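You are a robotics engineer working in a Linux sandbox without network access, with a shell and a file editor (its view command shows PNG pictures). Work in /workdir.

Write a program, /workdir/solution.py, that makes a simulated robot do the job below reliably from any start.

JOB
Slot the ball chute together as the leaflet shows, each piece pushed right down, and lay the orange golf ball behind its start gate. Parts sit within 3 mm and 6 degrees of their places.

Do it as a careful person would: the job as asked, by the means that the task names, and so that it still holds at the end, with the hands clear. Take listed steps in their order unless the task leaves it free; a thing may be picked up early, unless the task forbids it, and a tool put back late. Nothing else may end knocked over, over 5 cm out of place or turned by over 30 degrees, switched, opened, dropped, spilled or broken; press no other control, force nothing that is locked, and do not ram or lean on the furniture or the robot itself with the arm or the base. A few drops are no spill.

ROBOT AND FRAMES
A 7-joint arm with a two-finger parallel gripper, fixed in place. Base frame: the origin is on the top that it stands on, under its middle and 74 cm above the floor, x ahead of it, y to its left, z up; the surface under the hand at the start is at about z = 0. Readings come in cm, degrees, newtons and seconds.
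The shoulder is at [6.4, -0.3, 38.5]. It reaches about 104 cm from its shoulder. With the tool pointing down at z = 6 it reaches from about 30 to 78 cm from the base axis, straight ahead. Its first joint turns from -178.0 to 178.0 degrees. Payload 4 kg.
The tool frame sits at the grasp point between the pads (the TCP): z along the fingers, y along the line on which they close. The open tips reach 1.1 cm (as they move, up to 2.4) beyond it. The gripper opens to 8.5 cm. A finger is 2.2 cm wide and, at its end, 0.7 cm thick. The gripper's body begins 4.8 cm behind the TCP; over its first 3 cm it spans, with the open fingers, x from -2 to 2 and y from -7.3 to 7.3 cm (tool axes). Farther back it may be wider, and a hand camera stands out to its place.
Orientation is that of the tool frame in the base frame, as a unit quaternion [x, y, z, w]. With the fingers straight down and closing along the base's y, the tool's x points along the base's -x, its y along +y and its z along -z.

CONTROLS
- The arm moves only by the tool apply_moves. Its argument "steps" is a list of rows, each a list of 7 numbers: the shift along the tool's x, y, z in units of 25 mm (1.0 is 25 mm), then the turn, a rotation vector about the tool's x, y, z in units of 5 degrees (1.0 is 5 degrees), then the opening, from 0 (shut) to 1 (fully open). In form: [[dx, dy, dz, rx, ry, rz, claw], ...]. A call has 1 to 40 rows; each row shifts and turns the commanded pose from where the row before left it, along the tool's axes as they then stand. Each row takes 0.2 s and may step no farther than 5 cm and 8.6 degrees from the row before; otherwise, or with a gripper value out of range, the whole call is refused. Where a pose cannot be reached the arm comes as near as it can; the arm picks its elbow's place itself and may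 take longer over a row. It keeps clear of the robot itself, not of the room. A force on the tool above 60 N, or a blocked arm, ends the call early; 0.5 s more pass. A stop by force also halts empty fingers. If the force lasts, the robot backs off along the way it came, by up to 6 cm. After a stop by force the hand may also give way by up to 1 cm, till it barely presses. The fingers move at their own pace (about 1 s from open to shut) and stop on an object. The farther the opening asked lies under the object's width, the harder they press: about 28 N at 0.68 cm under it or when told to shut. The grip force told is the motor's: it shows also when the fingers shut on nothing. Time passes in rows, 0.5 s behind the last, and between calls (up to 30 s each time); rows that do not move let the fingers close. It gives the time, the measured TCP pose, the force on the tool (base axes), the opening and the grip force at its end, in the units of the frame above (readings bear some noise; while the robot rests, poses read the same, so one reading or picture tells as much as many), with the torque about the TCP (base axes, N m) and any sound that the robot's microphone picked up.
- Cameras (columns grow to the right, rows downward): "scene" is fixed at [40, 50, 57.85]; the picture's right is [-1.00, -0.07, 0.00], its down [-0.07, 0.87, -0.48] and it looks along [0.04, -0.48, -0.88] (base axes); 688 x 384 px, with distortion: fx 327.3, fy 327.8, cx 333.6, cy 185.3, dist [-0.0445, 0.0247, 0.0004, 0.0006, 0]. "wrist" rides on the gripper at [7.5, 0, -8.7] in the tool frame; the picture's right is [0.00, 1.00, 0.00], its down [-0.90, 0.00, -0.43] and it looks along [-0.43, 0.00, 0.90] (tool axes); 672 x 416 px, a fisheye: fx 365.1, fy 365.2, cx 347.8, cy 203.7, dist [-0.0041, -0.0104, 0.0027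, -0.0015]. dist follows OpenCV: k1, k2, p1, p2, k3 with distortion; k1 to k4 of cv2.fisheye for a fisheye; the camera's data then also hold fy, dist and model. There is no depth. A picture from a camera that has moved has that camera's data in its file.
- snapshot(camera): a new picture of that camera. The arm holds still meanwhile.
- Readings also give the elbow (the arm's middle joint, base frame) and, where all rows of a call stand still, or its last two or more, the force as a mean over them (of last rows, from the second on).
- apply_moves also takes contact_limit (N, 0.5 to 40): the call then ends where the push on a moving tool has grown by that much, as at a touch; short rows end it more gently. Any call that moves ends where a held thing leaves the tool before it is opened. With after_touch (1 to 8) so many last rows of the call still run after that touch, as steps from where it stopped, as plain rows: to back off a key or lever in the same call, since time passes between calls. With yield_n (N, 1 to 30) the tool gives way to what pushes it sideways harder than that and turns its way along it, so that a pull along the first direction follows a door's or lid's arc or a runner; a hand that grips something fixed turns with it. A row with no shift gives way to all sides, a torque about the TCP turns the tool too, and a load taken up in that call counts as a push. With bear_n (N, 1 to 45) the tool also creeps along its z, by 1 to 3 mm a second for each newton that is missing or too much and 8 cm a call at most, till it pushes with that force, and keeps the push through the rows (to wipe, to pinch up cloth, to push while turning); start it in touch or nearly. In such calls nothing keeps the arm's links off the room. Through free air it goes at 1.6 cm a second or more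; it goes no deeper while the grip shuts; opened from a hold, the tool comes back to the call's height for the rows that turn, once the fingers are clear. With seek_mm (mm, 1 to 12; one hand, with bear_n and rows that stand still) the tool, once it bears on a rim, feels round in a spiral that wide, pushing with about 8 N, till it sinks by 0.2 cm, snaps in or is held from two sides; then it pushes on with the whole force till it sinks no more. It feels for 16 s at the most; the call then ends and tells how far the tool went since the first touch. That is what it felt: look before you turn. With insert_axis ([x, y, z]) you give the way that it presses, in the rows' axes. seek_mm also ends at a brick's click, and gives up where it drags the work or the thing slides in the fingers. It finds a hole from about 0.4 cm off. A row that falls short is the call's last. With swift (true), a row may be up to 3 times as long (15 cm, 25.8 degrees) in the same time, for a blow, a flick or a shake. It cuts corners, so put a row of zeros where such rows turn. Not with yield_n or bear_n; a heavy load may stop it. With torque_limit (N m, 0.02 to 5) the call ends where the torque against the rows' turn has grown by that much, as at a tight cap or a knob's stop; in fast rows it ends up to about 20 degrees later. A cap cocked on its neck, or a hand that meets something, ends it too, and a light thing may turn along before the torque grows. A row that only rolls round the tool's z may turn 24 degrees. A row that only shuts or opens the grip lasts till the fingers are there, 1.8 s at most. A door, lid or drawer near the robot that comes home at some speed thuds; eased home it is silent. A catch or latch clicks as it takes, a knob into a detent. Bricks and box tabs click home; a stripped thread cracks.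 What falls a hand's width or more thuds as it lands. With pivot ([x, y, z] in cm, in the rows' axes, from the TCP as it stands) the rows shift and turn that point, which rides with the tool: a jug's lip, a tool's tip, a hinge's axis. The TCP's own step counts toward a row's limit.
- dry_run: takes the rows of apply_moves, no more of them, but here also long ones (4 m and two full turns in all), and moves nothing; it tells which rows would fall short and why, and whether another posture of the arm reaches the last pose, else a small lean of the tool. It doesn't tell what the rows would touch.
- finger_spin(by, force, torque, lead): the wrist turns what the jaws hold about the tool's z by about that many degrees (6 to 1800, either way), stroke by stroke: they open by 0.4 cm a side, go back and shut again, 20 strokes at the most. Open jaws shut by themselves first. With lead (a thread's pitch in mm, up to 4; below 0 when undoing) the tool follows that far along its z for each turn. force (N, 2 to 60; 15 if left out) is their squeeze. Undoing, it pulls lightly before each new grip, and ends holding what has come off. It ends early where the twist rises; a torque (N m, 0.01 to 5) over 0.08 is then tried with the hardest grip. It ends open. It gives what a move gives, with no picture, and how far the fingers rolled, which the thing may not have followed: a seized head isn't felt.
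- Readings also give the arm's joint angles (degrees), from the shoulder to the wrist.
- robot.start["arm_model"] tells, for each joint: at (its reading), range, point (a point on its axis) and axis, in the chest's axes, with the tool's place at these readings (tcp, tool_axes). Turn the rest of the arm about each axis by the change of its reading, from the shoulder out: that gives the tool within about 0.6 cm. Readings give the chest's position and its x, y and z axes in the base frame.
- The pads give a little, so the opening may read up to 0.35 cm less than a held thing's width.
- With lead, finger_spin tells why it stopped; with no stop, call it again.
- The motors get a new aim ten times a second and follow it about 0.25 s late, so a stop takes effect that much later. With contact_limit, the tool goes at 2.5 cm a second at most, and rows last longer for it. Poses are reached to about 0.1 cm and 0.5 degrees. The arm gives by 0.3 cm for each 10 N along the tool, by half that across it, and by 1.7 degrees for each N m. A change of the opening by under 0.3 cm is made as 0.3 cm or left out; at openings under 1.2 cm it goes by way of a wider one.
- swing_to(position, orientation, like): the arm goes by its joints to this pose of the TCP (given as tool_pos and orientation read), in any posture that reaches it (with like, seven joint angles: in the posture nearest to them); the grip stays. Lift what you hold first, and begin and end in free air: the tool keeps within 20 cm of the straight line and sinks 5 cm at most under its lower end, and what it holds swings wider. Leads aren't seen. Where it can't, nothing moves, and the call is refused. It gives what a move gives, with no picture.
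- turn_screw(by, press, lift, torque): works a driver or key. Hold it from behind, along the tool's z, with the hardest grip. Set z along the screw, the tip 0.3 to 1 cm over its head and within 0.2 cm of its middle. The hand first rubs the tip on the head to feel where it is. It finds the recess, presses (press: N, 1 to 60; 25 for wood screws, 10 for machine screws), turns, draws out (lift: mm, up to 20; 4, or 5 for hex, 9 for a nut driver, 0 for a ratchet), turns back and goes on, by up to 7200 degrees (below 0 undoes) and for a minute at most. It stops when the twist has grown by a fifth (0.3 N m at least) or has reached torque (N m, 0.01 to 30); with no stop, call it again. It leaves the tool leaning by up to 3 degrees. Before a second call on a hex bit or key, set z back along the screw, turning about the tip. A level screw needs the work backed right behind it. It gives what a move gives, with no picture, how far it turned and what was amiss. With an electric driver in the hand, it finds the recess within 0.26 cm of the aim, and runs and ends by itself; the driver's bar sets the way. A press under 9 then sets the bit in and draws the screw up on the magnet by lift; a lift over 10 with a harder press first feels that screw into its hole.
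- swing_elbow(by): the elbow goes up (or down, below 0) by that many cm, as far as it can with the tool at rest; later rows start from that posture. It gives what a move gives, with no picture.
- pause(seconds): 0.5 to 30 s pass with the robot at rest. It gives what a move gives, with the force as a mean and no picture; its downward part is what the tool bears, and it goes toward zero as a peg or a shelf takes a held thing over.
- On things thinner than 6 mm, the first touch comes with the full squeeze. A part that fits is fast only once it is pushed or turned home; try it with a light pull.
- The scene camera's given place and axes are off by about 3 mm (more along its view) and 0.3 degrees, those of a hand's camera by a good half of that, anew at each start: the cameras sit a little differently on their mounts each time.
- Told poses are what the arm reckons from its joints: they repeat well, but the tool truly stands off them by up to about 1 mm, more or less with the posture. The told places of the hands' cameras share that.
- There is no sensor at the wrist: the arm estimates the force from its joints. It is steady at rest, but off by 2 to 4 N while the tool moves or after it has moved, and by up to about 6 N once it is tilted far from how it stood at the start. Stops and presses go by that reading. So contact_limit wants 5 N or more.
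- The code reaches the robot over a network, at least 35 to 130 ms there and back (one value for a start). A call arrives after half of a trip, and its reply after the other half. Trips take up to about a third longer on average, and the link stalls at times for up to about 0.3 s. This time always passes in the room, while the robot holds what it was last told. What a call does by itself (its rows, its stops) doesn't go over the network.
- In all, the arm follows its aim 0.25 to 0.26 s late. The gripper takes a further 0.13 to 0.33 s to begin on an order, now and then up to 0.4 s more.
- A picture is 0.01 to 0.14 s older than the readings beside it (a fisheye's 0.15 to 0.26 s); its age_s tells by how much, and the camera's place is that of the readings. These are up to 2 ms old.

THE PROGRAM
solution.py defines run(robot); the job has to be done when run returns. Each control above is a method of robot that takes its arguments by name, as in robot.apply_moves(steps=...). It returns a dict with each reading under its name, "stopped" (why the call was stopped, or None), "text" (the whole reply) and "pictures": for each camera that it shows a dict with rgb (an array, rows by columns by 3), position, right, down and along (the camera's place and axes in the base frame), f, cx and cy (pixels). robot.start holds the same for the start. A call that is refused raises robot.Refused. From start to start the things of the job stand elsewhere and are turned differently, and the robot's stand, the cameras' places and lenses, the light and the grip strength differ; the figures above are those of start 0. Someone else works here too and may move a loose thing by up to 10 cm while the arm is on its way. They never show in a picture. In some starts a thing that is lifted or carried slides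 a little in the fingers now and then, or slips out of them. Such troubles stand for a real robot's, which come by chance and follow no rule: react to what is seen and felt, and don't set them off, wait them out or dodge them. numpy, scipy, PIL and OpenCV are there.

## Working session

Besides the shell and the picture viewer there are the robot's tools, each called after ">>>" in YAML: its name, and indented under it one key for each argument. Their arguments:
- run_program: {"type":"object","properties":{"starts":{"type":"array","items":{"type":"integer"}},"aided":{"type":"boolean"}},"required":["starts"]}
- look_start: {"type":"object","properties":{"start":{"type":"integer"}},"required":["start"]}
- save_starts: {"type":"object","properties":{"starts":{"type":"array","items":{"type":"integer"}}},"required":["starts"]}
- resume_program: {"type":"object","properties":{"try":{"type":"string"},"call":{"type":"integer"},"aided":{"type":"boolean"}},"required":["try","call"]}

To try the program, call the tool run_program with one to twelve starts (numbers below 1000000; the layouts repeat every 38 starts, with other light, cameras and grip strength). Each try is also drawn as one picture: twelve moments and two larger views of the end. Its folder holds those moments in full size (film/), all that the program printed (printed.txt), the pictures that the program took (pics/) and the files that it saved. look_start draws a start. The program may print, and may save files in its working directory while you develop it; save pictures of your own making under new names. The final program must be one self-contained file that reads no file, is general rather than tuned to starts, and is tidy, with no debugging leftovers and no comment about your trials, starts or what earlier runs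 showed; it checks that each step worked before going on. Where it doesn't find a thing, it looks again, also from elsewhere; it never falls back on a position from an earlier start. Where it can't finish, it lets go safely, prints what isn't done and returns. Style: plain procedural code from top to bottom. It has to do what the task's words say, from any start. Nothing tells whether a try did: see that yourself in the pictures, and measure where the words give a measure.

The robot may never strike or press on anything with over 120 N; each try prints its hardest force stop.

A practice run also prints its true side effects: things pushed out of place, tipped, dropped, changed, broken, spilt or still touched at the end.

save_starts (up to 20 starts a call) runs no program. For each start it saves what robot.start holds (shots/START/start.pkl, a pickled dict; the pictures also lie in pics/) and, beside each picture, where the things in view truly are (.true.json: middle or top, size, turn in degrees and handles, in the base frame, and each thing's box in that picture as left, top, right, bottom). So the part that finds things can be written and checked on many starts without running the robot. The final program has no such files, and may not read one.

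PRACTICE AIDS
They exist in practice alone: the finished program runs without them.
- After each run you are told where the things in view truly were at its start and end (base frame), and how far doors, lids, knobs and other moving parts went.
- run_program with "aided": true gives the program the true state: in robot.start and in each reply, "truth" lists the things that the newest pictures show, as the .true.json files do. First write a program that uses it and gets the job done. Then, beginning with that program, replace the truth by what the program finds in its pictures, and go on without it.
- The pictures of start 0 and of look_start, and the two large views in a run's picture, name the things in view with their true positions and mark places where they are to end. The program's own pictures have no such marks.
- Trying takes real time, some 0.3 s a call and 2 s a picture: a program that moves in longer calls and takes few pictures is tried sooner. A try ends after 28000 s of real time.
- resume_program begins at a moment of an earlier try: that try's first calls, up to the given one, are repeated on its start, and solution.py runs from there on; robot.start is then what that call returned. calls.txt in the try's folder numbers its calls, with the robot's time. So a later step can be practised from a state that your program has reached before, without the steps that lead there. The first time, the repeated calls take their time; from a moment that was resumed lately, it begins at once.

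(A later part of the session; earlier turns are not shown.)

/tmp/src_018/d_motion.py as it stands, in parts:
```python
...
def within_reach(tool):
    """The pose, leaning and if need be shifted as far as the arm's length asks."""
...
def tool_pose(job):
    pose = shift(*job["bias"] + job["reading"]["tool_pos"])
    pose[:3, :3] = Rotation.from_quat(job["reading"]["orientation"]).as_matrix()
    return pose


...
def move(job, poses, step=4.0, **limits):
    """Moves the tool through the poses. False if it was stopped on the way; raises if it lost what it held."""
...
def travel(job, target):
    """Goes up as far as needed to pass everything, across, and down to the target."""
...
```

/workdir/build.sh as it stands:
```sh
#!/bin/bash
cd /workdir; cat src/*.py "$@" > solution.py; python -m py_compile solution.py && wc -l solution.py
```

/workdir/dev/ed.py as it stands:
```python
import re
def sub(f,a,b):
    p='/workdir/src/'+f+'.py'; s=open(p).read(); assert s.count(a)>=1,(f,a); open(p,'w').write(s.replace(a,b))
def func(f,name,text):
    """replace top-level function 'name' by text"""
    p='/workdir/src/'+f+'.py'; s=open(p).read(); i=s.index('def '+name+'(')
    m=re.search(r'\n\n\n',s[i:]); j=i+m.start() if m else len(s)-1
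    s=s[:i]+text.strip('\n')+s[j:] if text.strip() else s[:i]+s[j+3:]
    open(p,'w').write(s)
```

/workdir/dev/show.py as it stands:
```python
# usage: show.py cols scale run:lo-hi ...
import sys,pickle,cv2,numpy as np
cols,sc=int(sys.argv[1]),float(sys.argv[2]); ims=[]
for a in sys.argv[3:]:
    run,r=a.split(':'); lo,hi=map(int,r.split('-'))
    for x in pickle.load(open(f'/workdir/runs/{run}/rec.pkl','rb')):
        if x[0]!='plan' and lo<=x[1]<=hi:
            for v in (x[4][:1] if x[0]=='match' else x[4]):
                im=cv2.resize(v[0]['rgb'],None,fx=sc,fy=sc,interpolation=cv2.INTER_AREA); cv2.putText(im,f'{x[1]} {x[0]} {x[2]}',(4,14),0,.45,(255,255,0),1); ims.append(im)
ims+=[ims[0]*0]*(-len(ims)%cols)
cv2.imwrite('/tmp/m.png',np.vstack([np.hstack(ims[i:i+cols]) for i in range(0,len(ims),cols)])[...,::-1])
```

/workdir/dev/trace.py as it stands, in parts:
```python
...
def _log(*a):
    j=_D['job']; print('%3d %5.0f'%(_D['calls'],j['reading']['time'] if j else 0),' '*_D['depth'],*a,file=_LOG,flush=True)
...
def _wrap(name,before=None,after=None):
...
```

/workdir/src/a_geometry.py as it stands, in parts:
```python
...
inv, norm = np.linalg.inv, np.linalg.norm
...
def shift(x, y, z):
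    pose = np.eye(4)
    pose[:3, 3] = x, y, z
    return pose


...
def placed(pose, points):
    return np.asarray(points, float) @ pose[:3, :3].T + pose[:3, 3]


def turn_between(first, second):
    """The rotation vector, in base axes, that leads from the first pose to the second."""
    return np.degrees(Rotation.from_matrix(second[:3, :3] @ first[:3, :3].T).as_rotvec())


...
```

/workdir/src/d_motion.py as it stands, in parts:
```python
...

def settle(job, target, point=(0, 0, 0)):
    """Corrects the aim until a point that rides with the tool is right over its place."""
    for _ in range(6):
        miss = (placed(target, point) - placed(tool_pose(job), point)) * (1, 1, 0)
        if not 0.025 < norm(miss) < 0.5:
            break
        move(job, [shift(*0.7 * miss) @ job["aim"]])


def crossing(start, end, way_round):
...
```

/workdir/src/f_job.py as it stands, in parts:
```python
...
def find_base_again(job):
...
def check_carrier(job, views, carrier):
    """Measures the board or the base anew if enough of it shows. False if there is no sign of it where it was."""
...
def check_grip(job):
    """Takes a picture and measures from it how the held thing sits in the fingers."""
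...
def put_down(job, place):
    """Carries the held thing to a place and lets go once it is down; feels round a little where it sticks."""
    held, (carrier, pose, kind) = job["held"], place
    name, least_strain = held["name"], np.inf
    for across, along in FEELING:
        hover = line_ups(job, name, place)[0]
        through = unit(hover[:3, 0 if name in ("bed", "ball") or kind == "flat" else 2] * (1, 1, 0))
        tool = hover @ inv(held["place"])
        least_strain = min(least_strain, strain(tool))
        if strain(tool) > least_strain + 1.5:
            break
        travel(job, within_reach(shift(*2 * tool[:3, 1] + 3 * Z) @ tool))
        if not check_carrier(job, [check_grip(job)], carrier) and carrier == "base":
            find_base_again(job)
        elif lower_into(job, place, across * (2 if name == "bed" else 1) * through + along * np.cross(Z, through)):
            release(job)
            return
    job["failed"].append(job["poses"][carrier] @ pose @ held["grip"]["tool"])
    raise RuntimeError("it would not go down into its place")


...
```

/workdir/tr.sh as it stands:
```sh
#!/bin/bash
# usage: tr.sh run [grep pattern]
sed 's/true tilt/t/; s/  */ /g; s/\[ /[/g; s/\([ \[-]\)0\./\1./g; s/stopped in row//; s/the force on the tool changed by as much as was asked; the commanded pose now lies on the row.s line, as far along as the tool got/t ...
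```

>>> run_program:
  starts: [38,39,53,66,67,68,69,70,71,72,73,74]
  aided: true

```text
start 38: the program ran to its end; ended at 542 s after 487 calls; force stops 0; side effects: none; picture: runs/019_start38/film.png
truly, at the start (base frame, cm): tall brace middle [54.4, 4.9, 6.8], turned 135.0 degrees; short brace middle [58.7, 9.2, 3.2], turned 135.0 degrees; chute bed middle [69.7, 32.9, 2.3], turned -45.0 degrees; chute side middle [37.8, 1.1, 6.3], turned -45.0 degrees; chute side middle [41.4, 4.6, 6.3], turned -45.0 degrees; start gate middle [62.9, 13.4, 3.9], turned 135.0 degrees; orange golf ball middle [67.2, 17.7, 4.0], turned 45.0 degrees; chute work board middle [54.5, 17.7, 1.3], turned 45.0 degrees; green long-sleeved shirt middle [26.0, -12.0, 2.6], its own corners (two of the hem, then the upper outer ends) [[29.7, -14.9, 0.3], [26.9, -18.3, 0.1], [19.9, -14.6, 1.6], [23.0, -3.9, 0.4]], the middle of its top edge [16.7, -16.6, 0.2], 17% lying open; chute base middle [50.6, 21.6, 1.5], turned 45.0 degrees
truly, at the end (base frame, cm): tall brace middle [44.4, 15.5, 7.0], turned 135.0 degrees; short brace middle [52.6, 23.7, 3.4], turned 135.0 degrees; chute bed middle [50.8, 21.9, 6.8], turned 45.0 degrees; chute side middle [52.7, 19.7, 7.7], turned 45.0 degrees; chute side middle [48.7, 23.8, 7.7], turned 45.0 degrees; start gate middle [50.0, 21.1, 9.5], turned 135.0 degrees; orange golf ball middle [48.2, 19.5, 10.6], turned 95.0 degrees; chute work board middle [54.4, 17.7, 1.3], turned 45.0 degrees; chute base middle [50.5, 21.5, 1.5], turned 45.0 degrees; ball chute leaflet middle [33.3, 39.0, 13.3], turned 46.0 degrees; green long-sleeved shirt middle [26.0, -12.0, 2.6], its own corners (two of the hem, then the upper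 outer ends) [[29.7, -14.9, 0.3], [26.9, -18.3, 0.1], [19.9, -14.6, 1.6], [23.0, -3.9, 0.4]], the middle of its top edge [16.7, -16.6, 0.2], 17% lying open
The chute is slotted together and the ball lies behind its gate.

start 39: the program ran to its end; ended at 492 s after 441 calls; force stops 0; side effects: none; picture: runs/019_start39/film.png
truly, at the start (base frame, cm): tall brace middle [40.0, 42.0, 6.8], turned -180.0 degrees; short brace middle [40.0, 48.0, 3.2], turned -180.0 degrees; chute bed middle [31.0, 72.5, 2.3], turned 0.0 degrees; chute side middle [31.0, 27.5, 6.3], turned 0.0 degrees; chute side middle [31.0, 32.5, 6.3], turned 0.0 degrees; start gate middle [40.0, 54.0, 3.9], turned -180.0 degrees; orange golf ball middle [40.0, 60.0, 4.0], turned 90.0 degrees; green long-sleeved shirt middle [31.9, 9.9, 2.6], its own corners (two of the hem, then the upper outer ends) [[36.5, 10.5, 0.3], [37.0, 6.1, 0.1], [29.4, 3.8, 1.6], [24.0, 13.5, 0.4]], the middle of its top edge [28.6, 0.1, 0.2], 17% lying open; chute work board middle [31.0, 51.0, 1.3], turned 90.0 degrees
truly, at the end (base frame, cm): tall brace middle [25.5, 42.5, 7.0], turned -180.0 degrees; short brace middle [25.4, 54.0, 3.3], turned -179.0 degrees; chute bed middle [25.4, 51.4, 6.8], turned 91.0 degrees; chute side middle [28.3, 51.3, 7.7], turned 91.0 degrees; chute side middle [22.6, 51.3, 7.7], turned 91.0 degrees; start gate middle [25.5, 50.3, 9.6], turned -179.0 degrees; orange golf ball middle [25.5, 48.0, 10.6], turned 142.0 degrees; chute work board middle [31.0, 51.0, 1.3], turned 90.0 degrees; chute base middle [25.5, 51.0, 1.5], turned 90.0 degrees; ball chute leaflet middle [1.9, 53.1, 13.3], turned 92.0 degrees; green long-sleeved shirt middle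 [31.9, 9.9, 2.6], its own corners (two of the hem, then the upper outer ends) [[36.5, 10.5, 0.3], [37.0, 6.1, 0.1], [29.4, 3.8, 1.6], [24.0, 13.5, 0.4]], the middle of its top edge [28.6, 0.1, 0.2], 17% lying open
The chute is slotted together and the ball lies behind its gate.

start 53: the program ran to its end; ended at 512 s after 433 calls; force stops 0; side effects: none; picture: runs/019_start53/film.png
truly, at the start (base frame, cm): tall brace middle [35.0, 42.0, 6.8], turned -180.0 degrees; short brace middle [35.0, 48.0, 3.2], turned -180.0 degrees; chute bed middle [26.0, 72.5, 2.3], turned 0.0 degrees; chute side middle [26.0, 27.5, 6.3], turned 0.0 degrees; chute side middle [26.0, 32.5, 6.3], turned 0.0 degrees; start gate middle [35.0, 54.0, 3.9], turned -180.0 degrees; orange golf ball middle [35.0, 60.0, 4.0], turned 90.0 degrees; green long-sleeved shirt middle [26.9, 9.9, 2.6], its own corners (two of the hem, then the upper outer ends) [[31.5, 10.5, 0.3], [32.0, 6.1, 0.1], [24.4, 3.8, 1.6], [19.0, 13.5, 0.4]], the middle of its top edge [23.6, 0.1, 0.2], 17% lying open
truly, at the end (base frame, cm): tall brace middle [20.5, 42.5, 7.0], turned -180.0 degrees; short brace middle [20.5, 54.0, 3.3], turned -180.0 degrees; chute bed middle [20.4, 51.5, 6.8], turned 90.0 degrees; chute side middle [23.3, 51.2, 7.7], turned 90.0 degrees; chute side middle [17.6, 51.2, 7.7], turned 90.0 degrees; start gate middle [20.4, 50.3, 9.5], turned -180.0 degrees; orange golf ball middle [20.5, 48.0, 10.6], turned 143.0 degrees; chute work board middle [26.0, 51.0, 1.3], turned 90.0 degrees; chute base middle [20.5, 50.9, 1.5], turned 90.0 degrees; ball chute leaflet middle [-4.4, 49.7, 13.3], turned 86.0 degrees; green long-sleeved shirt middle [26.9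, 9.9, 2.6], its own corners (two of the hem, then the upper outer ends) [[31.5, 10.5, 0.3], [32.0, 6.1, 0.1], [24.4, 3.8, 1.6], [19.0, 13.5, 0.4]], the middle of its top edge [23.6, 0.1, 0.2], 17% lying open
The chute is slotted together and the ball lies behind its gate.

start 66: the program ran to its end; ended at 964 s after 831 calls; force stops 0; side effects: none; picture: runs/019_start66/film.png
truly, at the start (base frame, cm): tall brace middle [54.4, 12.0, 6.8], turned 135.0 degrees; short brace middle [58.7, 16.3, 3.2], turned 135.0 degrees; chute bed middle [69.7, 39.9, 2.3], turned -45.0 degrees; chute side middle [37.8, 8.1, 6.3], turned -45.0 degrees; chute side middle [41.4, 11.7, 6.3], turned -45.0 degrees; start gate middle [62.9, 20.5, 3.9], turned 135.0 degrees; orange golf ball middle [67.2, 24.7, 4.0], turned 45.0 degrees; chute work board middle [54.5, 24.7, 1.3], turned 45.0 degrees; chute base middle [50.6, 28.6, 1.5], turned 45.0 degrees; green long-sleeved shirt middle [26.0, -5.0, 2.6], its own corners (two of the hem, then the upper outer ends) [[29.7, -7.8, 0.3], [26.9, -11.3, 0.1], [19.9, -7.5, 1.6], [23.0, 3.2, 0.4]], the middle of its top edge [16.7, -9.5, 0.2], 17% lying open
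truly, at the end (base frame, cm): tall brace middle [44.5, 22.6, 7.0], turned 135.0 degrees; short brace middle [52.6, 30.8, 3.4], turned 135.0 degrees; chute bed middle [50.7, 29.0, 6.8], turned 45.0 degrees; chute side middle [52.7, 26.8, 7.7], turned 45.0 degrees; chute side middle [48.7, 30.8, 7.7], turned 45.0 degrees; start gate middle [50.1, 28.2, 9.6], turned 135.0 degrees; orange golf ball middle [48.4, 26.5, 10.6], turned 98.0 degrees; chute work board middle [54.5, 24.7, 1.3], turned 45.0 degrees; chute base middle [50.6, 28.6, 1.5], turned 45.0 degrees; ball chute leaflet middle [32.4, 42.9, 13.3], turned 49.0 degrees; green long-sleeved shirt middle [26.0, -5.0, 2.6], its own corners (two of the hem, then the upper outer ends) [[29.7, -7.8, 0.3], [26.9, -11.3, 0.1], [19.9, -7.5, 1.6], [23.0, 3.2, 0.4]], the middle of its top edge [16.7, -9.5, 0.2], 17% lying open
bed: it would not go down into its place
bed: it would not go down into its place
The chute is slotted together and the ball lies behind its gate.

start 67: the program ran to its end; ended at 480 s after 419 calls; force stops 0; side effects: none; picture: runs/019_start67/film.png
truly, at the start (base frame, cm): tall brace middle [40.0, 32.0, 6.8], turned -180.0 degrees; short brace middle [40.0, 38.0, 3.2], turned 180.0 degrees; chute bed middle [31.0, 62.5, 2.3], turned 0.0 degrees; chute side middle [31.0, 17.5, 6.3], turned 0.0 degrees; chute side middle [31.0, 22.5, 6.3], turned 0.0 degrees; start gate middle [40.0, 44.0, 3.9], turned 180.0 degrees; orange golf ball middle [40.0, 50.0, 4.0], turned 90.0 degrees; chute work board middle [31.0, 41.0, 1.3], turned 90.0 degrees; chute base middle [25.5, 41.0, 1.5], turned 90.0 degrees; green long-sleeved shirt middle [31.9, -0.1, 2.6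], its own corners (two of the hem, then the upper outer ends) [[36.5, 0.5, 0.3], [37.0, -3.9, 0.1], [29.4, -6.2, 1.6], [24.0, 3.5, 0.4]], the middle of its top edge [28.6, -9.9, 0.2], 17% lying open; ball chute leaflet middle [1.8, 45.5, 13.3], turned 91.0 degrees
truly, at the end (base frame, cm): tall brace middle [25.4, 32.5, 7.0], turned 180.0 degrees; short brace middle [25.4, 44.0, 3.3], turned 180.0 degrees; chute bed middle [25.5, 41.5, 6.8], turned 90.0 degrees; chute side middle [28.3, 41.3, 7.7], turned 90.0 degrees; chute side middle [22.6, 41.3, 7.7], turned 90.0 degrees; start gate middle [25.4, 40.3, 9.6], turned 180.0 degrees; orange golf ball middle [25.5, 38.0, 10.6], turned 141.0 degrees; chute work board middle [31.0, 41.0, 1.3], turned 90.0 degrees; chute base middle [25.5, 41.0, 1.5], turned 90.0 degrees; ball chute leaflet middle [1.8, 45.5, 13.3], turned 91.0 degrees; green long-sleeved shirt middle [31.9, -0.1, 2.6], its own corners (two of the hem, then the upper outer ends) [[36.5, 0.5, 0.3], [37.0, -3.9, 0.1], [29.4, -6.2, 1.6], [24.0, 3.5, 0.4]], the middle of its top edge [28.6, -9.9, 0.2], 17% lying open
The chute is slotted together and the ball lies behind its gate.

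start 68: the program ran to its end; ended at 525 s after 445 calls; force stops 0; side effects: none; picture: runs/019_start68/film.png
truly, at the start (base frame, cm): tall brace middle [54.4, 4.9, 6.8], turned 135.0 degrees; short brace middle [58.7, 9.2, 3.2], turned 135.0 degrees; chute bed middle [69.7, 32.9, 2.3], turned -45.0 degrees; chute side middle [37.8, 1.1, 6.3], turned -45.0 degrees; chute side middle [41.4, 4.6, 6.3], turned -45.0 degrees; start gate middle [62.9, 13.4, 3.9], turned 135.0 degrees; orange golf ball middle [67.2, 17.7, 4.0], turned 45.0 degrees; green long-sleeved shirt middle [26.0, -12.0, 2.6], its own corners (two of the hem, then the upper outer ends) [[29.7, -14.9, 0.3], [26.9, -18.3, 0.1], [19.9, -14.6, 1.6], [23.0, -3.9, 0.4]], the middle of its top edge [16.7, -16.6, 0.2], 17% lying open
truly, at the end (base frame, cm): tall brace middle [44.4, 15.4, 7.0], turned 135.0 degrees; short brace middle [52.5, 23.6, 3.4], turned 135.0 degrees; chute bed middle [50.7, 21.7, 6.8], turned 45.0 degrees; chute side middle [52.6, 19.6, 7.7], turned 45.0 degrees; chute side middle [48.6, 23.6, 7.7], turned 45.0 degrees; start gate middle [49.9, 21.0, 9.6], turned 135.0 degrees; orange golf ball middle [48.2, 19.3, 10.6], turned 96.0 degrees; chute work board middle [54.5, 17.7, 1.3], turned 45.0 degrees; chute base middle [50.4, 21.4, 1.5], turned 45.0 degrees; ball chute leaflet middle [34.0, 37.2, 13.3], turned 50.0 degrees; green long-sleeved shirt middle [26.0, -12.0, 2.6], its own corners (two of the hem, then the upper outer ends) [[29.7, -14.9, 0.3], [26.9, -18.3, 0.1], [19.9, -14.6, 1.6], [23.0, -3.9, 0.4]], the middle of its top edge [16.7, -16.6, 0.2], 17% lying open
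The chute is slotted together and the ball lies behind its gate.

start 69: the program ran to its end; ended at 485 s after 431 calls; force stops 0; side effects: none; picture: runs/019_start69/film.png
truly, at the start (base frame, cm): tall brace middle [35.0, 37.0, 6.8], turned -180.0 degrees; short brace middle [35.0, 43.0, 3.2], turned -180.0 degrees; chute bed middle [26.0, 67.5, 2.3], turned 0.0 degrees; chute side middle [26.0, 22.5, 6.3], turned 0.0 degrees; chute side middle [26.0, 27.5, 6.3], turned 0.0 degrees; start gate middle [35.0, 49.0, 3.9], turned -180.0 degrees; orange golf ball middle [35.0, 55.0, 4.0], turned 90.0 degrees; chute work board middle [26.0, 46.0, 1.3], turned 90.0 degrees; chute base middle [20.5, 46.0, 1.5], turned 90.0 degrees
truly, at the end (base frame, cm): tall brace middle [20.5, 37.5, 7.0], turned -180.0 degrees; short brace middle [20.5, 49.0, 3.3], turned -180.0 degrees; chute bed middle [20.7, 46.4, 6.8], turned 90.0 degrees; chute side middle [23.4, 46.3, 7.7], turned 90.0 degrees; chute side middle [17.7, 46.3, 7.7], turned 90.0 degrees; start gate middle [20.5, 45.3, 9.5], turned -180.0 degrees; orange golf ball middle [20.6, 43.0, 10.6], turned 143.0 degrees; chute work board middle [26.0, 46.0, 1.3], turned 90.0 degrees; chute base middle [20.5, 46.0, 1.5], turned 90.0 degrees; ball chute leaflet middle [-2.9, 46.5, 13.3], turned 96.0 degrees; green long-sleeved shirt middle [26.9, 4.9, 2.6], its own corners (two of the hem, then the upper outer ends) [[31.5, 5.5, 0.3], [32.0, 1.1, 0.1], [24.4, -1.2, 1.6], [19.0, 8.5, 0.4]], the middle of its top edge [23.6, -4.9, 0.2], 17% lying open
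The chute is slotted together and the ball lies behind its gate.

start 70: the program ran to its end; ended at 515 s after 423 calls; force stops 0; side effects: none; picture: runs/019_start70/film.png
truly, at the start (base frame, cm): tall brace middle [40.0, 42.0, 6.8], turned -180.0 degrees; short brace middle [40.0, 48.0, 3.2], turned -180.0 degrees; chute bed middle [31.0, 72.5, 2.3], turned 0.0 degrees; chute side middle [31.0, 27.5, 6.3], turned 0.0 degrees; chute side middle [31.0, 32.5, 6.3], turned 0.0 degrees; start gate middle [40.0, 54.0, 3.9], turned -180.0 degrees; orange golf ball middle [40.0, 60.0, 4.0], turned 90.0 degrees; ball chute leaflet middle [0.2, 51.6, 13.3], turned 86.0 degrees; chute base middle [25.5, 51.0, 1.5], turned 90.0 degrees; chute work board middle [31.0, 51.0, 1.3], turned 90.0 degrees; folded t-shirt middle [8.8, 90.0, 3.1], turned 91.0 degrees
truly, at the end (base frame, cm): tall brace middle [25.5, 42.4, 7.0], turned 180.0 degrees; short brace middle [25.4, 53.9, 3.3], turned 180.0 degrees; chute bed middle [25.5, 51.3, 6.8], turned 90.0 degrees; chute side middle [28.3, 51.2, 7.7], turned 90.0 degrees; chute side middle [22.6, 51.2, 7.7], turned 90.0 degrees; start gate middle [25.4, 50.2, 9.5], turned 180.0 degrees; orange golf ball middle [25.4, 47.9, 10.6], turned 141.0 degrees; chute work board middle [31.0, 51.0, 1.3], turned 90.0 degrees; chute base middle [25.4, 50.9, 1.5], turned 90.0 degrees; ball chute leaflet middle [0.2, 51.6, 13.3], turned 86.0 degrees; green long-sleeved shirt middle [31.9, 9.9, 2.6], its own corners (two of the hem, then the upper outer ends) [[36.5, 10.5, 0.3], [37.0, 6.1, 0.1], [29.4, 3.8, 1.6], [24.0, 13.5, 0.4]], the middle of its top edge [28.6, 0.1, 0.2], 17% lying open
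The chute is slotted together and the ball lies behind its gate.

start 71: the program ran to its end; ended at 498 s after 433 calls; force stops 0; side effects: none; picture: runs/019_start71/film.png
truly, at the start (base frame, cm): tall brace middle [35.0, 37.0, 6.8], turned -180.0 degrees; short brace middle [35.0, 43.0, 3.2], turned -180.0 degrees; chute bed middle [26.0, 67.5, 2.3], turned 0.0 degrees; chute side middle [26.0, 22.5, 6.3], turned 0.0 degrees; chute side middle [26.0, 27.5, 6.3], turned 0.0 degrees; start gate middle [35.0, 49.0, 3.9], turned -180.0 degrees; orange golf ball middle [35.0, 55.0, 4.0], turned 90.0 degrees; ball chute leaflet middle [-4.2, 45.4, 13.3], turned 91.0 degrees; chute base middle [20.5, 46.0, 1.5], turned 90.0 degrees; chute work board middle [26.0, 46.0, 1.3], turned 90.0 degrees
truly, at the end (base frame, cm): tall brace middle [20.5, 37.5, 7.0], turned -180.0 degrees; short brace middle [20.5, 49.0, 3.3], turned -180.0 degrees; chute bed middle [20.6, 46.4, 6.8], turned 90.0 degrees; chute side middle [23.3, 46.3, 7.7], turned 90.0 degrees; chute side middle [17.7, 46.2, 7.7], turned 90.0 degrees; start gate middle [20.6, 45.3, 9.5], turned -180.0 degrees; orange golf ball middle [20.5, 43.0, 10.6], turned 143.0 degrees; chute work board middle [26.0, 46.0, 1.3], turned 90.0 degrees; chute base middle [20.5, 46.0, 1.5], turned 90.0 degrees; ball chute leaflet middle [-4.2, 45.4, 13.3], turned 91.0 degrees; green long-sleeved shirt middle [26.9, 4.9, 2.6], its own corners (two of the hem, then the upper outer ends) [[31.5, 5.5, 0.3], [32.0, 1.1, 0.1], [24.4, -1.2, 1.6], [19.0, 8.5, 0.4]], the middle of its top edge [23.6, -4.9, 0.2], 17% lying open
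The chute is slotted together and the ball lies behind its gate.

start 72: the simulator could not run this start; take another

start 73: the program ran to its end; ended at 499 s after 435 calls; force stops 0; side effects: none; picture: runs/019_start73/film.png
truly, at the start (base frame, cm): tall brace middle [61.5, 12.0, 6.8], turned 135.0 degrees; short brace middle [65.8, 16.3, 3.2], turned 135.0 degrees; chute bed middle [76.7, 40.0, 2.3], turned -45.0 degrees; chute side middle [44.9, 8.1, 6.3], turned -45.0 degrees; chute side middle [48.4, 11.7, 6.3], turned -45.0 degrees; start gate middle [70.0, 20.5, 3.9], turned 135.0 degrees; orange golf ball middle [74.2, 24.7, 4.0], turned 45.0 degrees; ball chute leaflet middle [44.6, 47.0, 13.3], turned 43.0 degrees; chute base middle [57.6, 28.6, 1.5], turned 45.0 degrees
truly, at the end (base frame, cm): tall brace middle [51.7, 22.6, 7.0], turned 135.0 degrees; short brace middle [59.8, 30.7, 3.3], turned 135.0 degrees; chute bed middle [58.0, 29.0, 6.8], turned 45.0 degrees; chute side middle [59.9, 26.8, 7.7], turned 45.0 degrees; chute side middle [55.9, 30.8, 7.7], turned 45.0 degrees; start gate middle [57.3, 28.1, 9.5], turned 135.0 degrees; orange golf ball middle [55.5, 26.6, 10.6], turned 179.0 degrees; chute work board middle [61.5, 24.8, 1.3], turned 45.0 degrees; chute base middle [57.6, 28.6, 1.5], turned 45.0 degrees; ball chute leaflet middle [44.6, 47.0, 13.3], turned 43.0 degrees; green long-sleeved shirt middle [33.1, -5.0, 2.6], its own corners (two of the hem, then the upper outer ends) [[36.8, -7.8, 0.3], [34.0, -11.2, 0.1], [27.0, -7.5, 1.6], [30.1, 3.2, 0.4]], the middle of its top edge [23.8, -9.5, 0.2], 17% lying open
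The chute is slotted together and the ball lies behind its gate.

start 74: the program ran to its end; ended at 512 s after 424 calls; force stops 0; side effects: none; picture: runs/019_start74/film.png
truly, at the start (base frame, cm): tall brace middle [61.5, 12.0, 6.8], turned 135.0 degrees; short brace middle [65.8, 16.2, 3.2], turned 135.0 degrees; chute bed middle [76.7, 39.9, 2.3], turned -45.0 degrees; chute side middle [44.9, 8.1, 6.3], turned -45.0 degrees; chute side middle [48.4, 11.7, 6.3], turned -45.0 degrees; start gate middle [70.0, 20.5, 3.9], turned 135.0 degrees; orange golf ball middle [74.3, 24.7, 4.0], turned 45.0 degrees; green long-sleeved shirt middle [33.1, -5.0, 2.6], its own corners (two of the hem, then the upper outer ends) [[36.8, -7.8, 0.3], [34.0, -11.3, 0.1], [27.0, -7.5, 1.6], [30.1, 3.2, 0.4]], the middle of its top edge [23.8, -9.5, 0.2], 17% lying open; chute work board middle [61.5, 24.7, 1.3], turned 45.0 degrees
truly, at the end (base frame, cm): tall brace middle [51.6, 22.6, 7.0], turned 135.0 degrees; short brace middle [59.7, 30.7, 3.4], turned 135.0 degrees; chute bed middle [57.8, 28.9, 6.8], turned 45.0 degrees; chute side middle [59.8, 26.8, 7.7], turned 45.0 degrees; chute side middle [55.8, 30.8, 7.7], turned 45.0 degrees; start gate middle [57.1, 28.1, 9.5], turned 135.0 degrees; orange golf ball middle [55.5, 26.4, 10.6], turned 179.0 degrees; chute work board middle [61.5, 24.7, 1.3], turned 45.0 degrees; chute base middle [57.6, 28.6, 1.5], turned 45.0 degrees; ball chute leaflet middle [44.1, 46.7, 13.3], turned 50.0 degrees; green long-sleeved shirt middle [33.1, -5.0, 2.6], its own corners (two of the hem, then the upper outer ends) [[36.8, -7.8, 0.3], [34.0, -11.3, 0.1], [27.0, -7.5, 1.6], [30.1, 3.2, 0.4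]], the middle of its top edge [23.8, -9.5, 0.2], 17% lying open
The chute is slotted together and the ball lies behind its gate.
```

```bash
cd /workdir && for r in runs/019_*; do r=${r#runs/}; [ $r = 019_start66 -o $r = 019_start72 ] && continue; echo "== $r"; ./tr.sh $r 'SLID|BLOCK|LETGO|STOP|DRY|HEARD|FORCE|SWING|False' 150; done; echo; ./tr.sh 019_start66 'bed|survey|carrier|LETGO|tall brace True' 170 | head -70
```

```text
== 019_start38
165 186 SLID bed .96 [.01 -.00 .04 -.67 -2.12 .12] 4.49 ERR [.01 -.01 -.10] t 2 yaw 44.0
231 259 SLID first side .82 [.14 .00 .47 .00 -1.62 .00] .65 ERR [.04 .03 -.02] t 2 yaw 45.0
241 272 STOP  8: touch [-.7, 1.8, 2.5] [23.0, 43.6, -10.0, 94.1, 11.5, 52.0, 6.4]
243 276 SLID first side .85 [.08 -.00 .23 -.00 -3.35 -.00] .65 ERR [.11 .07 -.16] t 3 yaw 45.0
243 276 BLOCKED first side [.00 .00 -.00] miss [-.11 .02 3.16] [-.9, 1.3, 1.4]
323 371 STOP  6: touch [-1.2, 1.4, 2.1] [19.5, 52.9, -11.1, 77.8, 15.5, 69.7, 9.0]
325 374 SLID second side .86 [.19 -.00 .27 .00 -2.57 .00] .65 ERR [.11 .04 -.04] t 3 yaw 45.0
325 374 BLOCKED second side [.00 .00 -.00] miss [-.10 .03 3.28] [.3, 1.1, 2.6]
== 019_start39
== 019_start53
== 019_start67
== 019_start68
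168 202 SLID bed .98 [.01 .00 .01 -.15 -2.70 -.17] 4.49 ERR [.02 -.12 -.05] t 3 yaw 45.0
226 273 SLID first side .93 [.07 .00 .27 .00 -1.66 .00] .65 ERR [.04 -.14 -.05] t 1 yaw 45.0
== 019_start69
== 019_start70
== 019_start71
== 019_start73
404 462 SLID ball .94 [-.26 .03 .13 .00 -.00 -.00] 4.23 ERR [.12 .13 -.41] t 0 yaw 45.0
408 469 SLID ball .91 [.14 .03 -.23 .01 .00 .00] 4.23 ERR [-.03 -.10 -.14] t 0 yaw 180.0
== 019_start74

 21 33 survey mount [.04 .02 -.38 .17 .30 -.44] bias [.00 -.07 -.10] base [.03 5.49 2.40 .00 -.00 -.03] 2.34 ERR [-.04 -.07 -.06] t 0 yaw 45.0
 33 47 inspect tall brace True .84 moved [-.06 -.00 .08 .03 -.25 -.18] ERR [-.06 -.11 -.02] t 0 yaw 135.0
 47 64 carrier base True .84 [-.01 .06 .00 .00 -.00 .10] ERR [-.05 -.02 -.06] t 0 yaw 45.0
 73 92 inspect tall brace True .84 moved [.00 -.06 .09 .21 .06 .25] SEAT [-.06 .01 -.05] [-.07 -.10 -.21] ERR [-.06 -.12 -.07] t 0 yaw 135.0
104 124 carrier base True .86 [-.03 -.05 .00 .00 -.00 .03] ERR [-.09 -.08 -.06] t 0 yaw 45.0
143 166 inspect bed True .97 moved [.06 .02 .04 -.04 -.03 .01] ERR [-.02 -.06 -.02] t 0 yaw -45.0
143 166 PLAN bed span [6.00 -.18 1.27 -172.00 -.00 -.00] seat [-8.50 .00 7.65 .00 20.00 .00] wrist [70.19 58.62 -77.98] [61.84 72.28 15.00] 4s
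158 187 grip bed .96 [.01 .03 -.02 .82 -.08 -.07] 4.52 ERR [-.07 -.07 -.07] t 0 yaw -45.0
162 193 grip bed .96 [-.00 .00 .00 .18 -.03 -.01] 4.52 ERR [-.02 -.11 -.06] t 0 yaw 45.0
162 193 carrier base False .0 [.00 -.00 .00 -.00 .00 -.00] ERR [-.06 -.10 -.06] t 0 yaw 45.0
178 212 grip bed 1.0 [-.00 .00 .00 .06 -.00 -.02] 4.52 ERR [.00 -.10 -.04] t 0 yaw 45.0
178 212 carrier base False .0 [-.00 .00 .00 .00 .00 -.00] ERR [-.03 -.11 -.06] t 0 yaw 45.0
194 232 grip bed 1.0 [.00 -.00 .00 -.11 -.04 -.01] 4.52 ERR [-.04 -.12 -.04] t 1 yaw 45.0
194 232 carrier base False .0 [.00 .00 .00 .00 -.00 -.00] ERR [-.05 -.11 -.06] t 0 yaw 45.0
210 251 grip bed .98 [-.00 .00 .00 .16 .01 -.02] 4.52 ERR [-.01 -.16 -.03] t 0 yaw 45.0
210 251 carrier base False .0 [.00 .00 .00 -.00 .00 -.00] ERR [-.04 -.09 -.04] t 0 yaw 45.0
226 270 grip bed 1.0 [-.00 .00 -.00 -.05 -.03 -.01] 4.52 ERR [-.03 -.13 -.08] t 1 yaw 45.0
226 270 carrier base False .0 [-.00 .00 .00 .00 -.00 -.00] ERR [-.04 -.11 -.04] t 0 yaw 45.0
242 290 grip bed .98 [.00 .00 -.00 -.07 -.01 -.01] 4.52 ERR [-.04 -.18 -.09] t 1 yaw 45.0
242 290 carrier base False .0 [.00 .00 .00 -.00 .00 .00] ERR [-.05 -.11 -.03] t 0 yaw 45.0
258 309 grip bed .94 [-.00 .00 .00 .08 .01 -.01] 4.52 ERR [.02 -.15 -.09] t 1 yaw 45.0
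258 309 carrier base False .0 [.00 .00 .00 -.00 .00 .00] ERR [-.03 -.10 -.04] t 0 yaw 45.0
274 328 grip bed .96 [-.00 .00 -.00 -.10 -.04 -.01] 4.52 ERR [-.05 -.14 -.02] t 1 yaw 45.0
274 328 carrier base False .0 [.00 .00 .00 -.00 -.00 -.00] ERR [-.03 -.09 -.05] t 0 yaw 45.0
286 340 LETGO RuntimeError: it would not go down into its place
290 346 grip bed .91 [.00 -.00 -.00 -.25 -.05 -.00] 4.52 ERR [-.12 -.11 -.01] t 1 yaw -45.0
290 346 carrier board True 1.0 [.00 -.00 .00 -.00 -.00 .00] ERR [-.05 -.05 -1.36] t 0 yaw 45.0
298 355 grip bed .89 [.00 .00 -.00 .17 -.03 -.00] 4.52 ERR [-.10 -.15 -.02] t 0 yaw -45.0
298 355 lower bed [.00 .00 .00] miss [.02 -.01 .14] [1.2, -1.7, .1]
328 388 inspect bed True .95 moved [.00 .08 -.12 .04 -.29 -.14] ERR [-.05 -.15 .00] t 0 yaw -45.0
328 388 PLAN bed span [9.00 -.18 1.27 -172.00 -.00 -.00] seat [-8.50 .00 7.65 .00 20.00 .00] wrist [70.67 60.06 -76.12] [64.62 76.58 14.35] 3s
343 407 grip bed .96 [-.00 .04 .03 .59 -.19 -.18] 4.52 ERR [-.09 -.09 -.04] t 0 yaw -45.0
347 412 grip bed 1.0 [-.00 .00 -.00 .05 -.02 .00] 4.52 ERR [-.06 -.17 -.02] t 1 yaw 45.0
347 412 carrier base False .0 [.00 -.00 .00 -.00 -.00 -.00] ERR [-.03 -.11 -.02] t 0 yaw 45.0
363 432 grip bed 1.0 [.01 .00 -.03 -.36 .18 .04] 4.52 ERR [-.01 -.18 -.04] t 1 yaw 45.0
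363 432 carrier base False .0 [.00 -.00 .00 .00 .00 .00] ERR [-.04 -.11 -.05] t 0 yaw 45.0
379 451 grip bed 1.0 [.00 .00 -.00 -.04 .02 .01] 4.52 ERR [-.01 -.19 -.05] t 0 yaw 45.0
379 451 carrier base False .0 [.00 .00 .00 -.00 -.00 .00] ERR [-.03 -.11 -.04] t 0 yaw 45.0
395 471 grip bed .98 [.01 .00 -.02 -.27 .12 .05] 4.52 ERR [-.03 -.18 -.02] t 0 yaw 45.0
395 471 carrier base False .0 [-.00 .00 .00 .00 -.00 .00] ERR [-.02 -.10 -.05] t 0 yaw 45.0
411 490 grip bed .96 [-.02 -.01 .06 .66 -.37 -.10] 4.52 ERR [-.04 -.11 -.06] t 0 yaw 45.0
411 490 carrier base True 1.0 [.00 .00 .00 -.00 -.00 .00] ERR [-.03 -.11 -.04] t 0 yaw 45.0
421 501 grip bed .98 [.00 .00 .00 -.06 .01 -.01] 4.52 ERR [-.04 -.17 -.01] t 1 yaw 45.0
421 501 BLOCKED bed [.21 -.01 .00] miss [.74 -.07 5.91] [.5, -1.5, .7]
425 504 grip bed 1.0 [.00 -.00 -.01 -.08 .07 .03] 4.52 ERR [.01 -.14 -.07] t 1 yaw 45.0
425 504 carrier base False .0 [.00 .00 .00 -.00 -.00 .00] ERR [-.03 -.11 -.04] t 0 yaw 45.0
441 523 grip bed 1.0 [.00 .00 -.01 -.14 .03 -.01] 4.52 ERR [-.00 -.17 -.07] t 1 yaw 45.0
441 523 carrier base False .0 [-.00 .00 .00 -.00 -.00 .00] ERR [-.02 -.12 -.01] t 0 yaw 45.0
457 543 grip bed .96 [.03 .01 -.07 -.74 .39 .11] 4.52 ERR [-.03 -.18 .06] t 1 yaw 45.0
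457 543 carrier base False .0 [.00 -.00 .00 -.00 -.00 -.00] ERR [-.03 -.09 -.05] t 0 yaw 45.0
469 555 LETGO RuntimeError: it would not go down into its place
473 562 grip bed .98 [-.03 -.01 .09 .83 -.46 -.13] 4.52 ERR [-.07 -.10 -.08] t 0 yaw -45.0
473 562 carrier board True .92 [.00 -.00 .00 -.00 -.00 .00] ERR [-.05 -.05 -1.36] t 0 yaw 45.0
482 572 grip bed 1.0 [.00 .00 -.00 .04 .00 -.00] 4.52 ERR [-.09 -.11 -.06] t 1 yaw -45.0
482 572 lower bed [.00 .00 .00] miss [.10 -.05 .31] [-.1, -1.1, .3]
512 605 inspect bed True .94 moved [.00 -.01 -.23 .23 -.01 .06] ERR [-.02 -.19 .01] t 0 yaw -45.0
512 605 PLAN bed span [5.44 -.11 1.52 -173.38 1.07 -30.57] seat [-8.50 .00 7.65 .00 20.00 .00] wrist [71.24 65.71 -97.49] [50.75 37.47 19.26] 2s
527 624 grip bed 1.0 [-.04 -.00 -.03 -.35 -.29 .15] 4.52 ERR [-.09 -.17 -.01] t 0 yaw -45.0
531 630 grip bed 1.0 [-.00 .00 .01 .17 -.12 .06] 4.52 ERR [-.00 -.09 -.05] t 1 yaw 45.0
531 630 carrier base True 1.0 [.00 .00 .00 .00 .00 .00] ERR [-.03 -.12 -.06] t 0 yaw 45.0
547 646 grip bed .98 [-.01 .00 .02 .05 .13 .01] 4.52 ERR [-.04 -.10 -.01] t 1 yaw 45.0
547 646 BLOCKED bed [.00 .00 .00] miss [.60 .01 5.93] [1.4, -.6, .1]
551 649 grip bed .98 [.01 .00 -.02 .15 -.15 .07] 4.52 ERR [-.01 -.19 -.06] t 0 yaw 45.0
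551 649 carrier base True 1.0 [.00 .00 .00 .00 .00 .00] ERR [-.03 -.12 -.06] t 0 yaw 45.0
559 658 grip bed .98 [-.01 .00 .02 .04 .13 -.00] 4.52 ERR [-.00 -.15 -.08] t 0 yaw 45.0
562 664 grip bed 1.0 [.00 .00 -.01 .04 -.04 .02] 4.52 ERR [.03 -.15 -.03] t 20 yaw 45.0
562 664 lower bed [.00 .00 .00] miss [.10 .11 .31] [.9, .8, -.2]
578 681 inspect bed True .92 moved [.13 .06 -.39 .05 -.39 .02] SEAT [.13 .16 -.04] [.26 -.32 .21] ERR [-.03 -.15 -.09] t 20 yaw 45.0
609 716 carrier base True 1.0 [.00 -.00 .00 -.00 .00 -.00] ERR [-.04 -.10 -.06] t 0 yaw 45.0
675 792 carrier base True .83 [.00 -.00 .00 -.00 -.00 .00] ERR [-.03 -.09 -.06] t 0 yaw 45.0
```

```bash
cd /workdir && ./tr.sh 019_start66 'STOP|DRY|HEARD|FORCE' 170; sed -n '531,548p' runs/019_start66/calls.txt | cut -c1-200; python dev/show.py 3 0.8 019_start66:162-162 019_start66:531-547; ./tr.sh 019_start38 'side|carrier' 150 | sed -n 4,30p
```

```text
531 630.5 s snapshot
532 633.8 s apply_moves
533 634.6 s apply_moves
534 635.4 s apply_moves
535 636.1 s apply_moves
536 636.9 s apply_moves
537 637.7 s apply_moves
538 638.4 s apply_moves
539 639.8 s apply_moves
540 640.6 s apply_moves
541 641.4 s apply_moves
542 642.1 s apply_moves
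543 642.9 s apply_moves
544 643.7 s apply_moves
545 644.6 s apply_moves
546 645.7 s pause
547 645.7 s snapshot
548 646.2 s dry_run
212 236 inspect first side True .91 moved [.04 -.01 .03 -.35 .20 -.19] ERR [-.02 .05 -.12] t 0 yaw -45.0
212 236 PLAN first side pinch [-3.36 8.96 -.00 89.75 -7.85 -7.85] seat [.00 2.85 .00 90.00 .00 .00] wrist [37.03 25.31 -33.38] [50.62 47.32 12.63] 0s
227 253 grip first side .98 [.00 -.00 -.00 -.00 .00 .00] .65 ERR [-.01 .04 -.12] t 0 yaw -45.0
231 259 SLID first side .82 [.14 .00 .47 .00 -1.62 .00] .65 ERR [.04 .03 -.02] t 2 yaw 45.0
231 259 carrier base True 1.0 [-.00 -.00 .00 .00 -.00 -.00] ERR [.04 .09 -.12] t 0 yaw 45.0
243 276 SLID first side .85 [.08 -.00 .23 -.00 -3.35 -.00] .65 ERR [.11 .07 -.16] t 3 yaw 45.0
243 276 BLOCKED first side [.00 .00 -.00] miss [-.11 .02 3.16] [-.9, 1.3, 1.4]
247 281 grip first side .85 [.00 .00 .00 .00 .00 -.00] .65 ERR [.09 .07 -.15] t 1 yaw 45.0
247 281 carrier base True 1.0 [-.00 -.00 .00 .00 -.00 -.00] ERR [.04 .09 -.12] t 0 yaw 45.0
265 304 grip first side .85 [.00 .00 .00 .00 .00 -.00] .65 ERR [.07 .06 -.11] t 0 yaw 45.0
265 304 lower first side [.00 .00 -.00] miss [.06 -.06 .01] [-.6, 1.4, 10.4]
281 324 inspect first side True .91 moved [-.15 -.05 -.08 -.29 .04 .15] SEAT [-.09 .03 -.03] [-.15 -.06 -.16] ERR [-.02 .10 -.16] t 0 yaw 45.0
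293 336 inspect second side True .95 moved [.03 -.01 .03 -.21 .13 -.24] ERR [-.02 -.01 -.12] t 0 yaw -45.0
293 336 PLAN second side pinch [-3.12 8.90 -.00 89.00 -15.69 -15.69] seat [.00 -2.85 .00 90.00 .00 .00] wrist [37.31 33.75 -17.87] [57.44 65.04 15.20]
304 351 grip second side .98 [-.00 -.00 -.00 .00 .00 -.00] .65 ERR [.07 -.02 -.12] t 1 yaw -45.0
308 357 grip second side .95 [-.00 -.00 .00 .00 .00 -.00] .65 ERR [.06 .05 -.10] t 1 yaw 45.0
308 357 carrier base True .8 [.00 .00 .00 -.00 .00 -.00] ERR [.04 .11 -.12] t 0 yaw 45.0
325 374 SLID second side .86 [.19 -.00 .27 .00 -2.57 .00] .65 ERR [.11 .04 -.04] t 3 yaw 45.0
325 374 BLOCKED second side [.00 .00 -.00] miss [-.10 .03 3.28] [.3, 1.1, 2.6]
329 378 grip second side .86 [-.00 -.00 -.00 -.00 -.00 -.00] .65 ERR [.17 .06 -.02] t 0 yaw 45.0
329 378 carrier base True .65 [.00 .00 .00 -.00 .00 -.00] ERR [.04 .11 -.12] t 0 yaw 45.0
347 398 grip second side .86 [-.00 -.00 .00 -.00 -.00 -.00] .65 ERR [.13 .13 -.06] t 0 yaw 45.0
347 398 lower second side [.00 .00 -.00] miss [.06 -.03 .06] [-3.4, -1.3, 10.9]
363 415 inspect second side True .98 moved [-.20 -.10 -.07 .08 -.17 -.48] SEAT [-.10 .05 -.04] [.19 -.02 .03] ERR [-.02 .04 -.17] t 0 yaw 45.0
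394 445 carrier base True .86 [-.02 .01 .00 .00 -.00 .00] ERR [.02 .10 -.12] t 0 yaw 45.0
460 513 carrier base True .67 [.00 .00 .00 -.00 -.00 -.00] ERR [.04 .08 -.12] t 0 yaw 45.0
```

View /tmp/m.png

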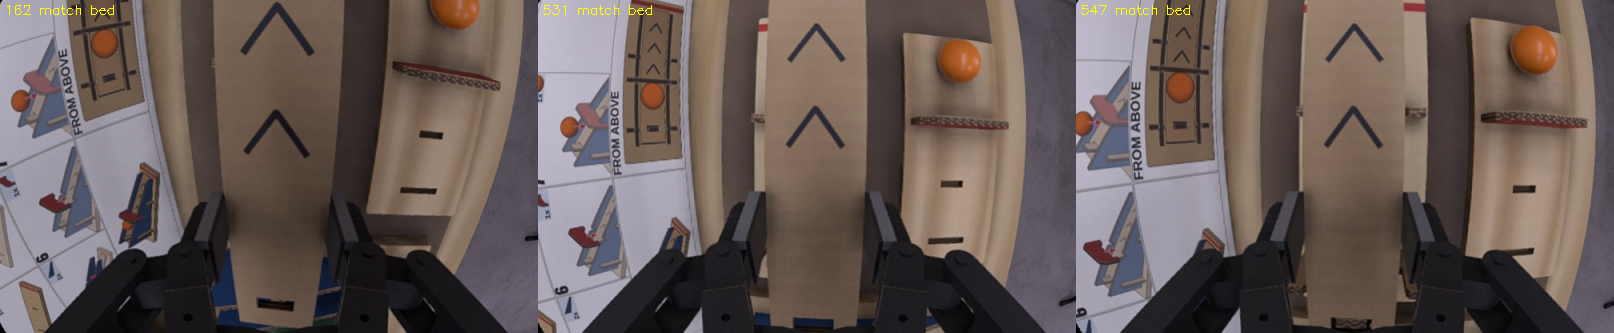

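```bash
cd /workdir && python - <<'EOF'
import sys; sys.path.insert(0,'dev')
from ed import *
sub('f_job','''    name, least_strain = held["name"], np.inf
''','''    name, least_strain, located = held["name"], np.inf, carrier == "board"
''')
sub('f_job','''        travel(job, within_reach(shift(*2 * tool[:3, 1] + 3 * Z) @ tool))
        if not check_carrier(job, [check_grip(job)], carrier) and carrier == "base":
            find_base_again(job)
''','''        # From a little aside the camera sees past the held thing.
        travel(job, within_reach(shift(*np.copysign(2, tool[2, 1]) * tool[:3, 1] + 3 * Z) @ tool))
        if not check_carrier(job, [check_grip(job)], carrier) and not located:
            find_base_again(job)
            located = True
''')
func('d_motion','settle','''
def settle(job, target, point=(0, 0, 0)):
    """Corrects the aim until a point that rides with the tool is at its place; the height matters less."""
    for _ in range(6):
        miss = placed(target, point) - placed(tool_pose(job), point)
        if not 0.025 < norm(miss * (1, 1, 0.15)) < 0.5:
            break
        move(job, [shift(*miss * (0.7, 0.7, 0.4)) @ job["aim"]])
''')
EOF
cat >> dev/trace.py <<'EOF'
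def _s0(j,t,p=(0,0,0)):
    _D['settle']=(t,p,[placed(t,p)-placed(tool_pose(j),p)])
def _s1(r,c,j,t,p=(0,0,0)):
    m=np.array(_D.pop('settle')[2])@j['poses']['board'][:3,:3]; _log('settle',len(m)-1,' '.join('%d,%d,%d'%tuple(np.round(100*x)) for x in m),'rot',turn_between(t,tool_pose(j))@j['poses']['board'][:3,:3])
_wrap('settle',_s0,_s1)
_wrap('move',None,lambda r,c,j,*a,**k:_D['settle'][2].append(placed(*_D['settle'][:2])-placed(tool_pose(j),_D['settle'][1])) if 'settle' in _D else None)
EOF
./build.sh dev/trace.py
```

```text
1401 solution.py
```

>>> run_program:
  starts: [66,38]
  aided: true

```text
start 66: the program ran to its end; ended at 504 s after 444 calls; force stops 0; side effects: none; picture: runs/020_start66/film.png
truly, at the start (base frame, cm): tall brace middle [54.4, 12.0, 6.8], turned 135.0 degrees; short brace middle [58.7, 16.3, 3.2], turned 135.0 degrees; chute bed middle [69.7, 39.9, 2.3], turned -45.0 degrees; chute side middle [37.8, 8.1, 6.3], turned -45.0 degrees; chute side middle [41.4, 11.7, 6.3], turned -45.0 degrees; start gate middle [62.9, 20.5, 3.9], turned 135.0 degrees; orange golf ball middle [67.2, 24.7, 4.0], turned 45.0 degrees; chute work board middle [54.5, 24.7, 1.3], turned 45.0 degrees; chute base middle [50.6, 28.6, 1.5], turned 45.0 degrees; green long-sleeved shirt middle [26.0, -5.0, 2.6], its own corners (two of the hem, then the upper outer ends) [[29.7, -7.8, 0.3], [26.9, -11.3, 0.1], [19.9, -7.5, 1.6], [23.0, 3.2, 0.4]], the middle of its top edge [16.7, -9.5, 0.2], 17% lying open
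truly, at the end (base frame, cm): tall brace middle [44.5, 22.5, 7.0], turned 135.0 degrees; short brace middle [52.6, 30.7, 3.4], turned 135.0 degrees; chute bed middle [50.9, 28.8, 6.8], turned 45.0 degrees; chute side middle [52.7, 26.8, 7.7], turned 46.0 degrees; chute side middle [48.7, 30.8, 7.7], turned 45.0 degrees; start gate middle [50.0, 28.2, 9.6], turned 135.0 degrees; orange golf ball middle [48.4, 26.5, 10.6], turned 96.0 degrees; chute work board middle [54.5, 24.7, 1.3], turned 45.0 degrees; chute base middle [50.5, 28.6, 1.5], turned 45.0 degrees; ball chute leaflet middle [32.4, 42.9, 13.3], turned 49.0 degrees; green long-sleeved shirt middle [26.0, -5.0, 2.6], its own corners (two of the hem, then the upper outer ends) [[29.7, -7.8, 0.3], [26.9, -11.3, 0.1], [19.9, -7.5, 1.6], [23.0, 3.2, 0.4]], the middle of its top edge [16.7, -9.5, 0.2], 17% lying open
The chute is slotted together and the ball lies behind its gate.

start 38: the program ran to its end; ended at 511 s after 462 calls; force stops 0; side effects: none; picture: runs/020_start38/film.png
truly, at the start (base frame, cm): tall brace middle [54.4, 4.9, 6.8], turned 135.0 degrees; short brace middle [58.7, 9.2, 3.2], turned 135.0 degrees; chute bed middle [69.7, 32.9, 2.3], turned -45.0 degrees; chute side middle [37.8, 1.1, 6.3], turned -45.0 degrees; chute side middle [41.4, 4.6, 6.3], turned -45.0 degrees; start gate middle [62.9, 13.4, 3.9], turned 135.0 degrees; orange golf ball middle [67.2, 17.7, 4.0], turned 45.0 degrees; chute work board middle [54.5, 17.7, 1.3], turned 45.0 degrees; green long-sleeved shirt middle [26.0, -12.0, 2.6], its own corners (two of the hem, then the upper outer ends) [[29.7, -14.9, 0.3], [26.9, -18.3, 0.1], [19.9, -14.6, 1.6], [23.0, -3.9, 0.4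]], the middle of its top edge [16.7, -16.6, 0.2], 17% lying open; chute base middle [50.6, 21.6, 1.5], turned 45.0 degrees
truly, at the end (base frame, cm): tall brace middle [44.6, 15.5, 7.0], turned 135.0 degrees; short brace middle [52.7, 23.7, 3.3], turned 135.0 degrees; chute bed middle [51.0, 21.8, 6.8], turned 45.0 degrees; chute side middle [52.8, 19.7, 7.7], turned 45.0 degrees; chute side middle [48.8, 23.8, 7.7], turned 45.0 degrees; start gate middle [50.1, 21.1, 9.5], turned 135.0 degrees; orange golf ball middle [48.4, 19.4, 10.6], turned 96.0 degrees; chute work board middle [54.5, 17.7, 1.3], turned 45.0 degrees; chute base middle [50.6, 21.6, 1.5], turned 45.0 degrees; ball chute leaflet middle [33.3, 39.0, 13.3], turned 46.0 degrees; green long-sleeved shirt middle [26.0, -12.0, 2.6], its own corners (two of the hem, then the upper outer ends) [[29.7, -14.9, 0.3], [26.9, -18.3, 0.1], [19.9, -14.6, 1.6], [23.0, -3.9, 0.4]], the middle of its top edge [16.7, -16.6, 0.2], 17% lying open
The chute is slotted together and the ball lies behind its gate.
```

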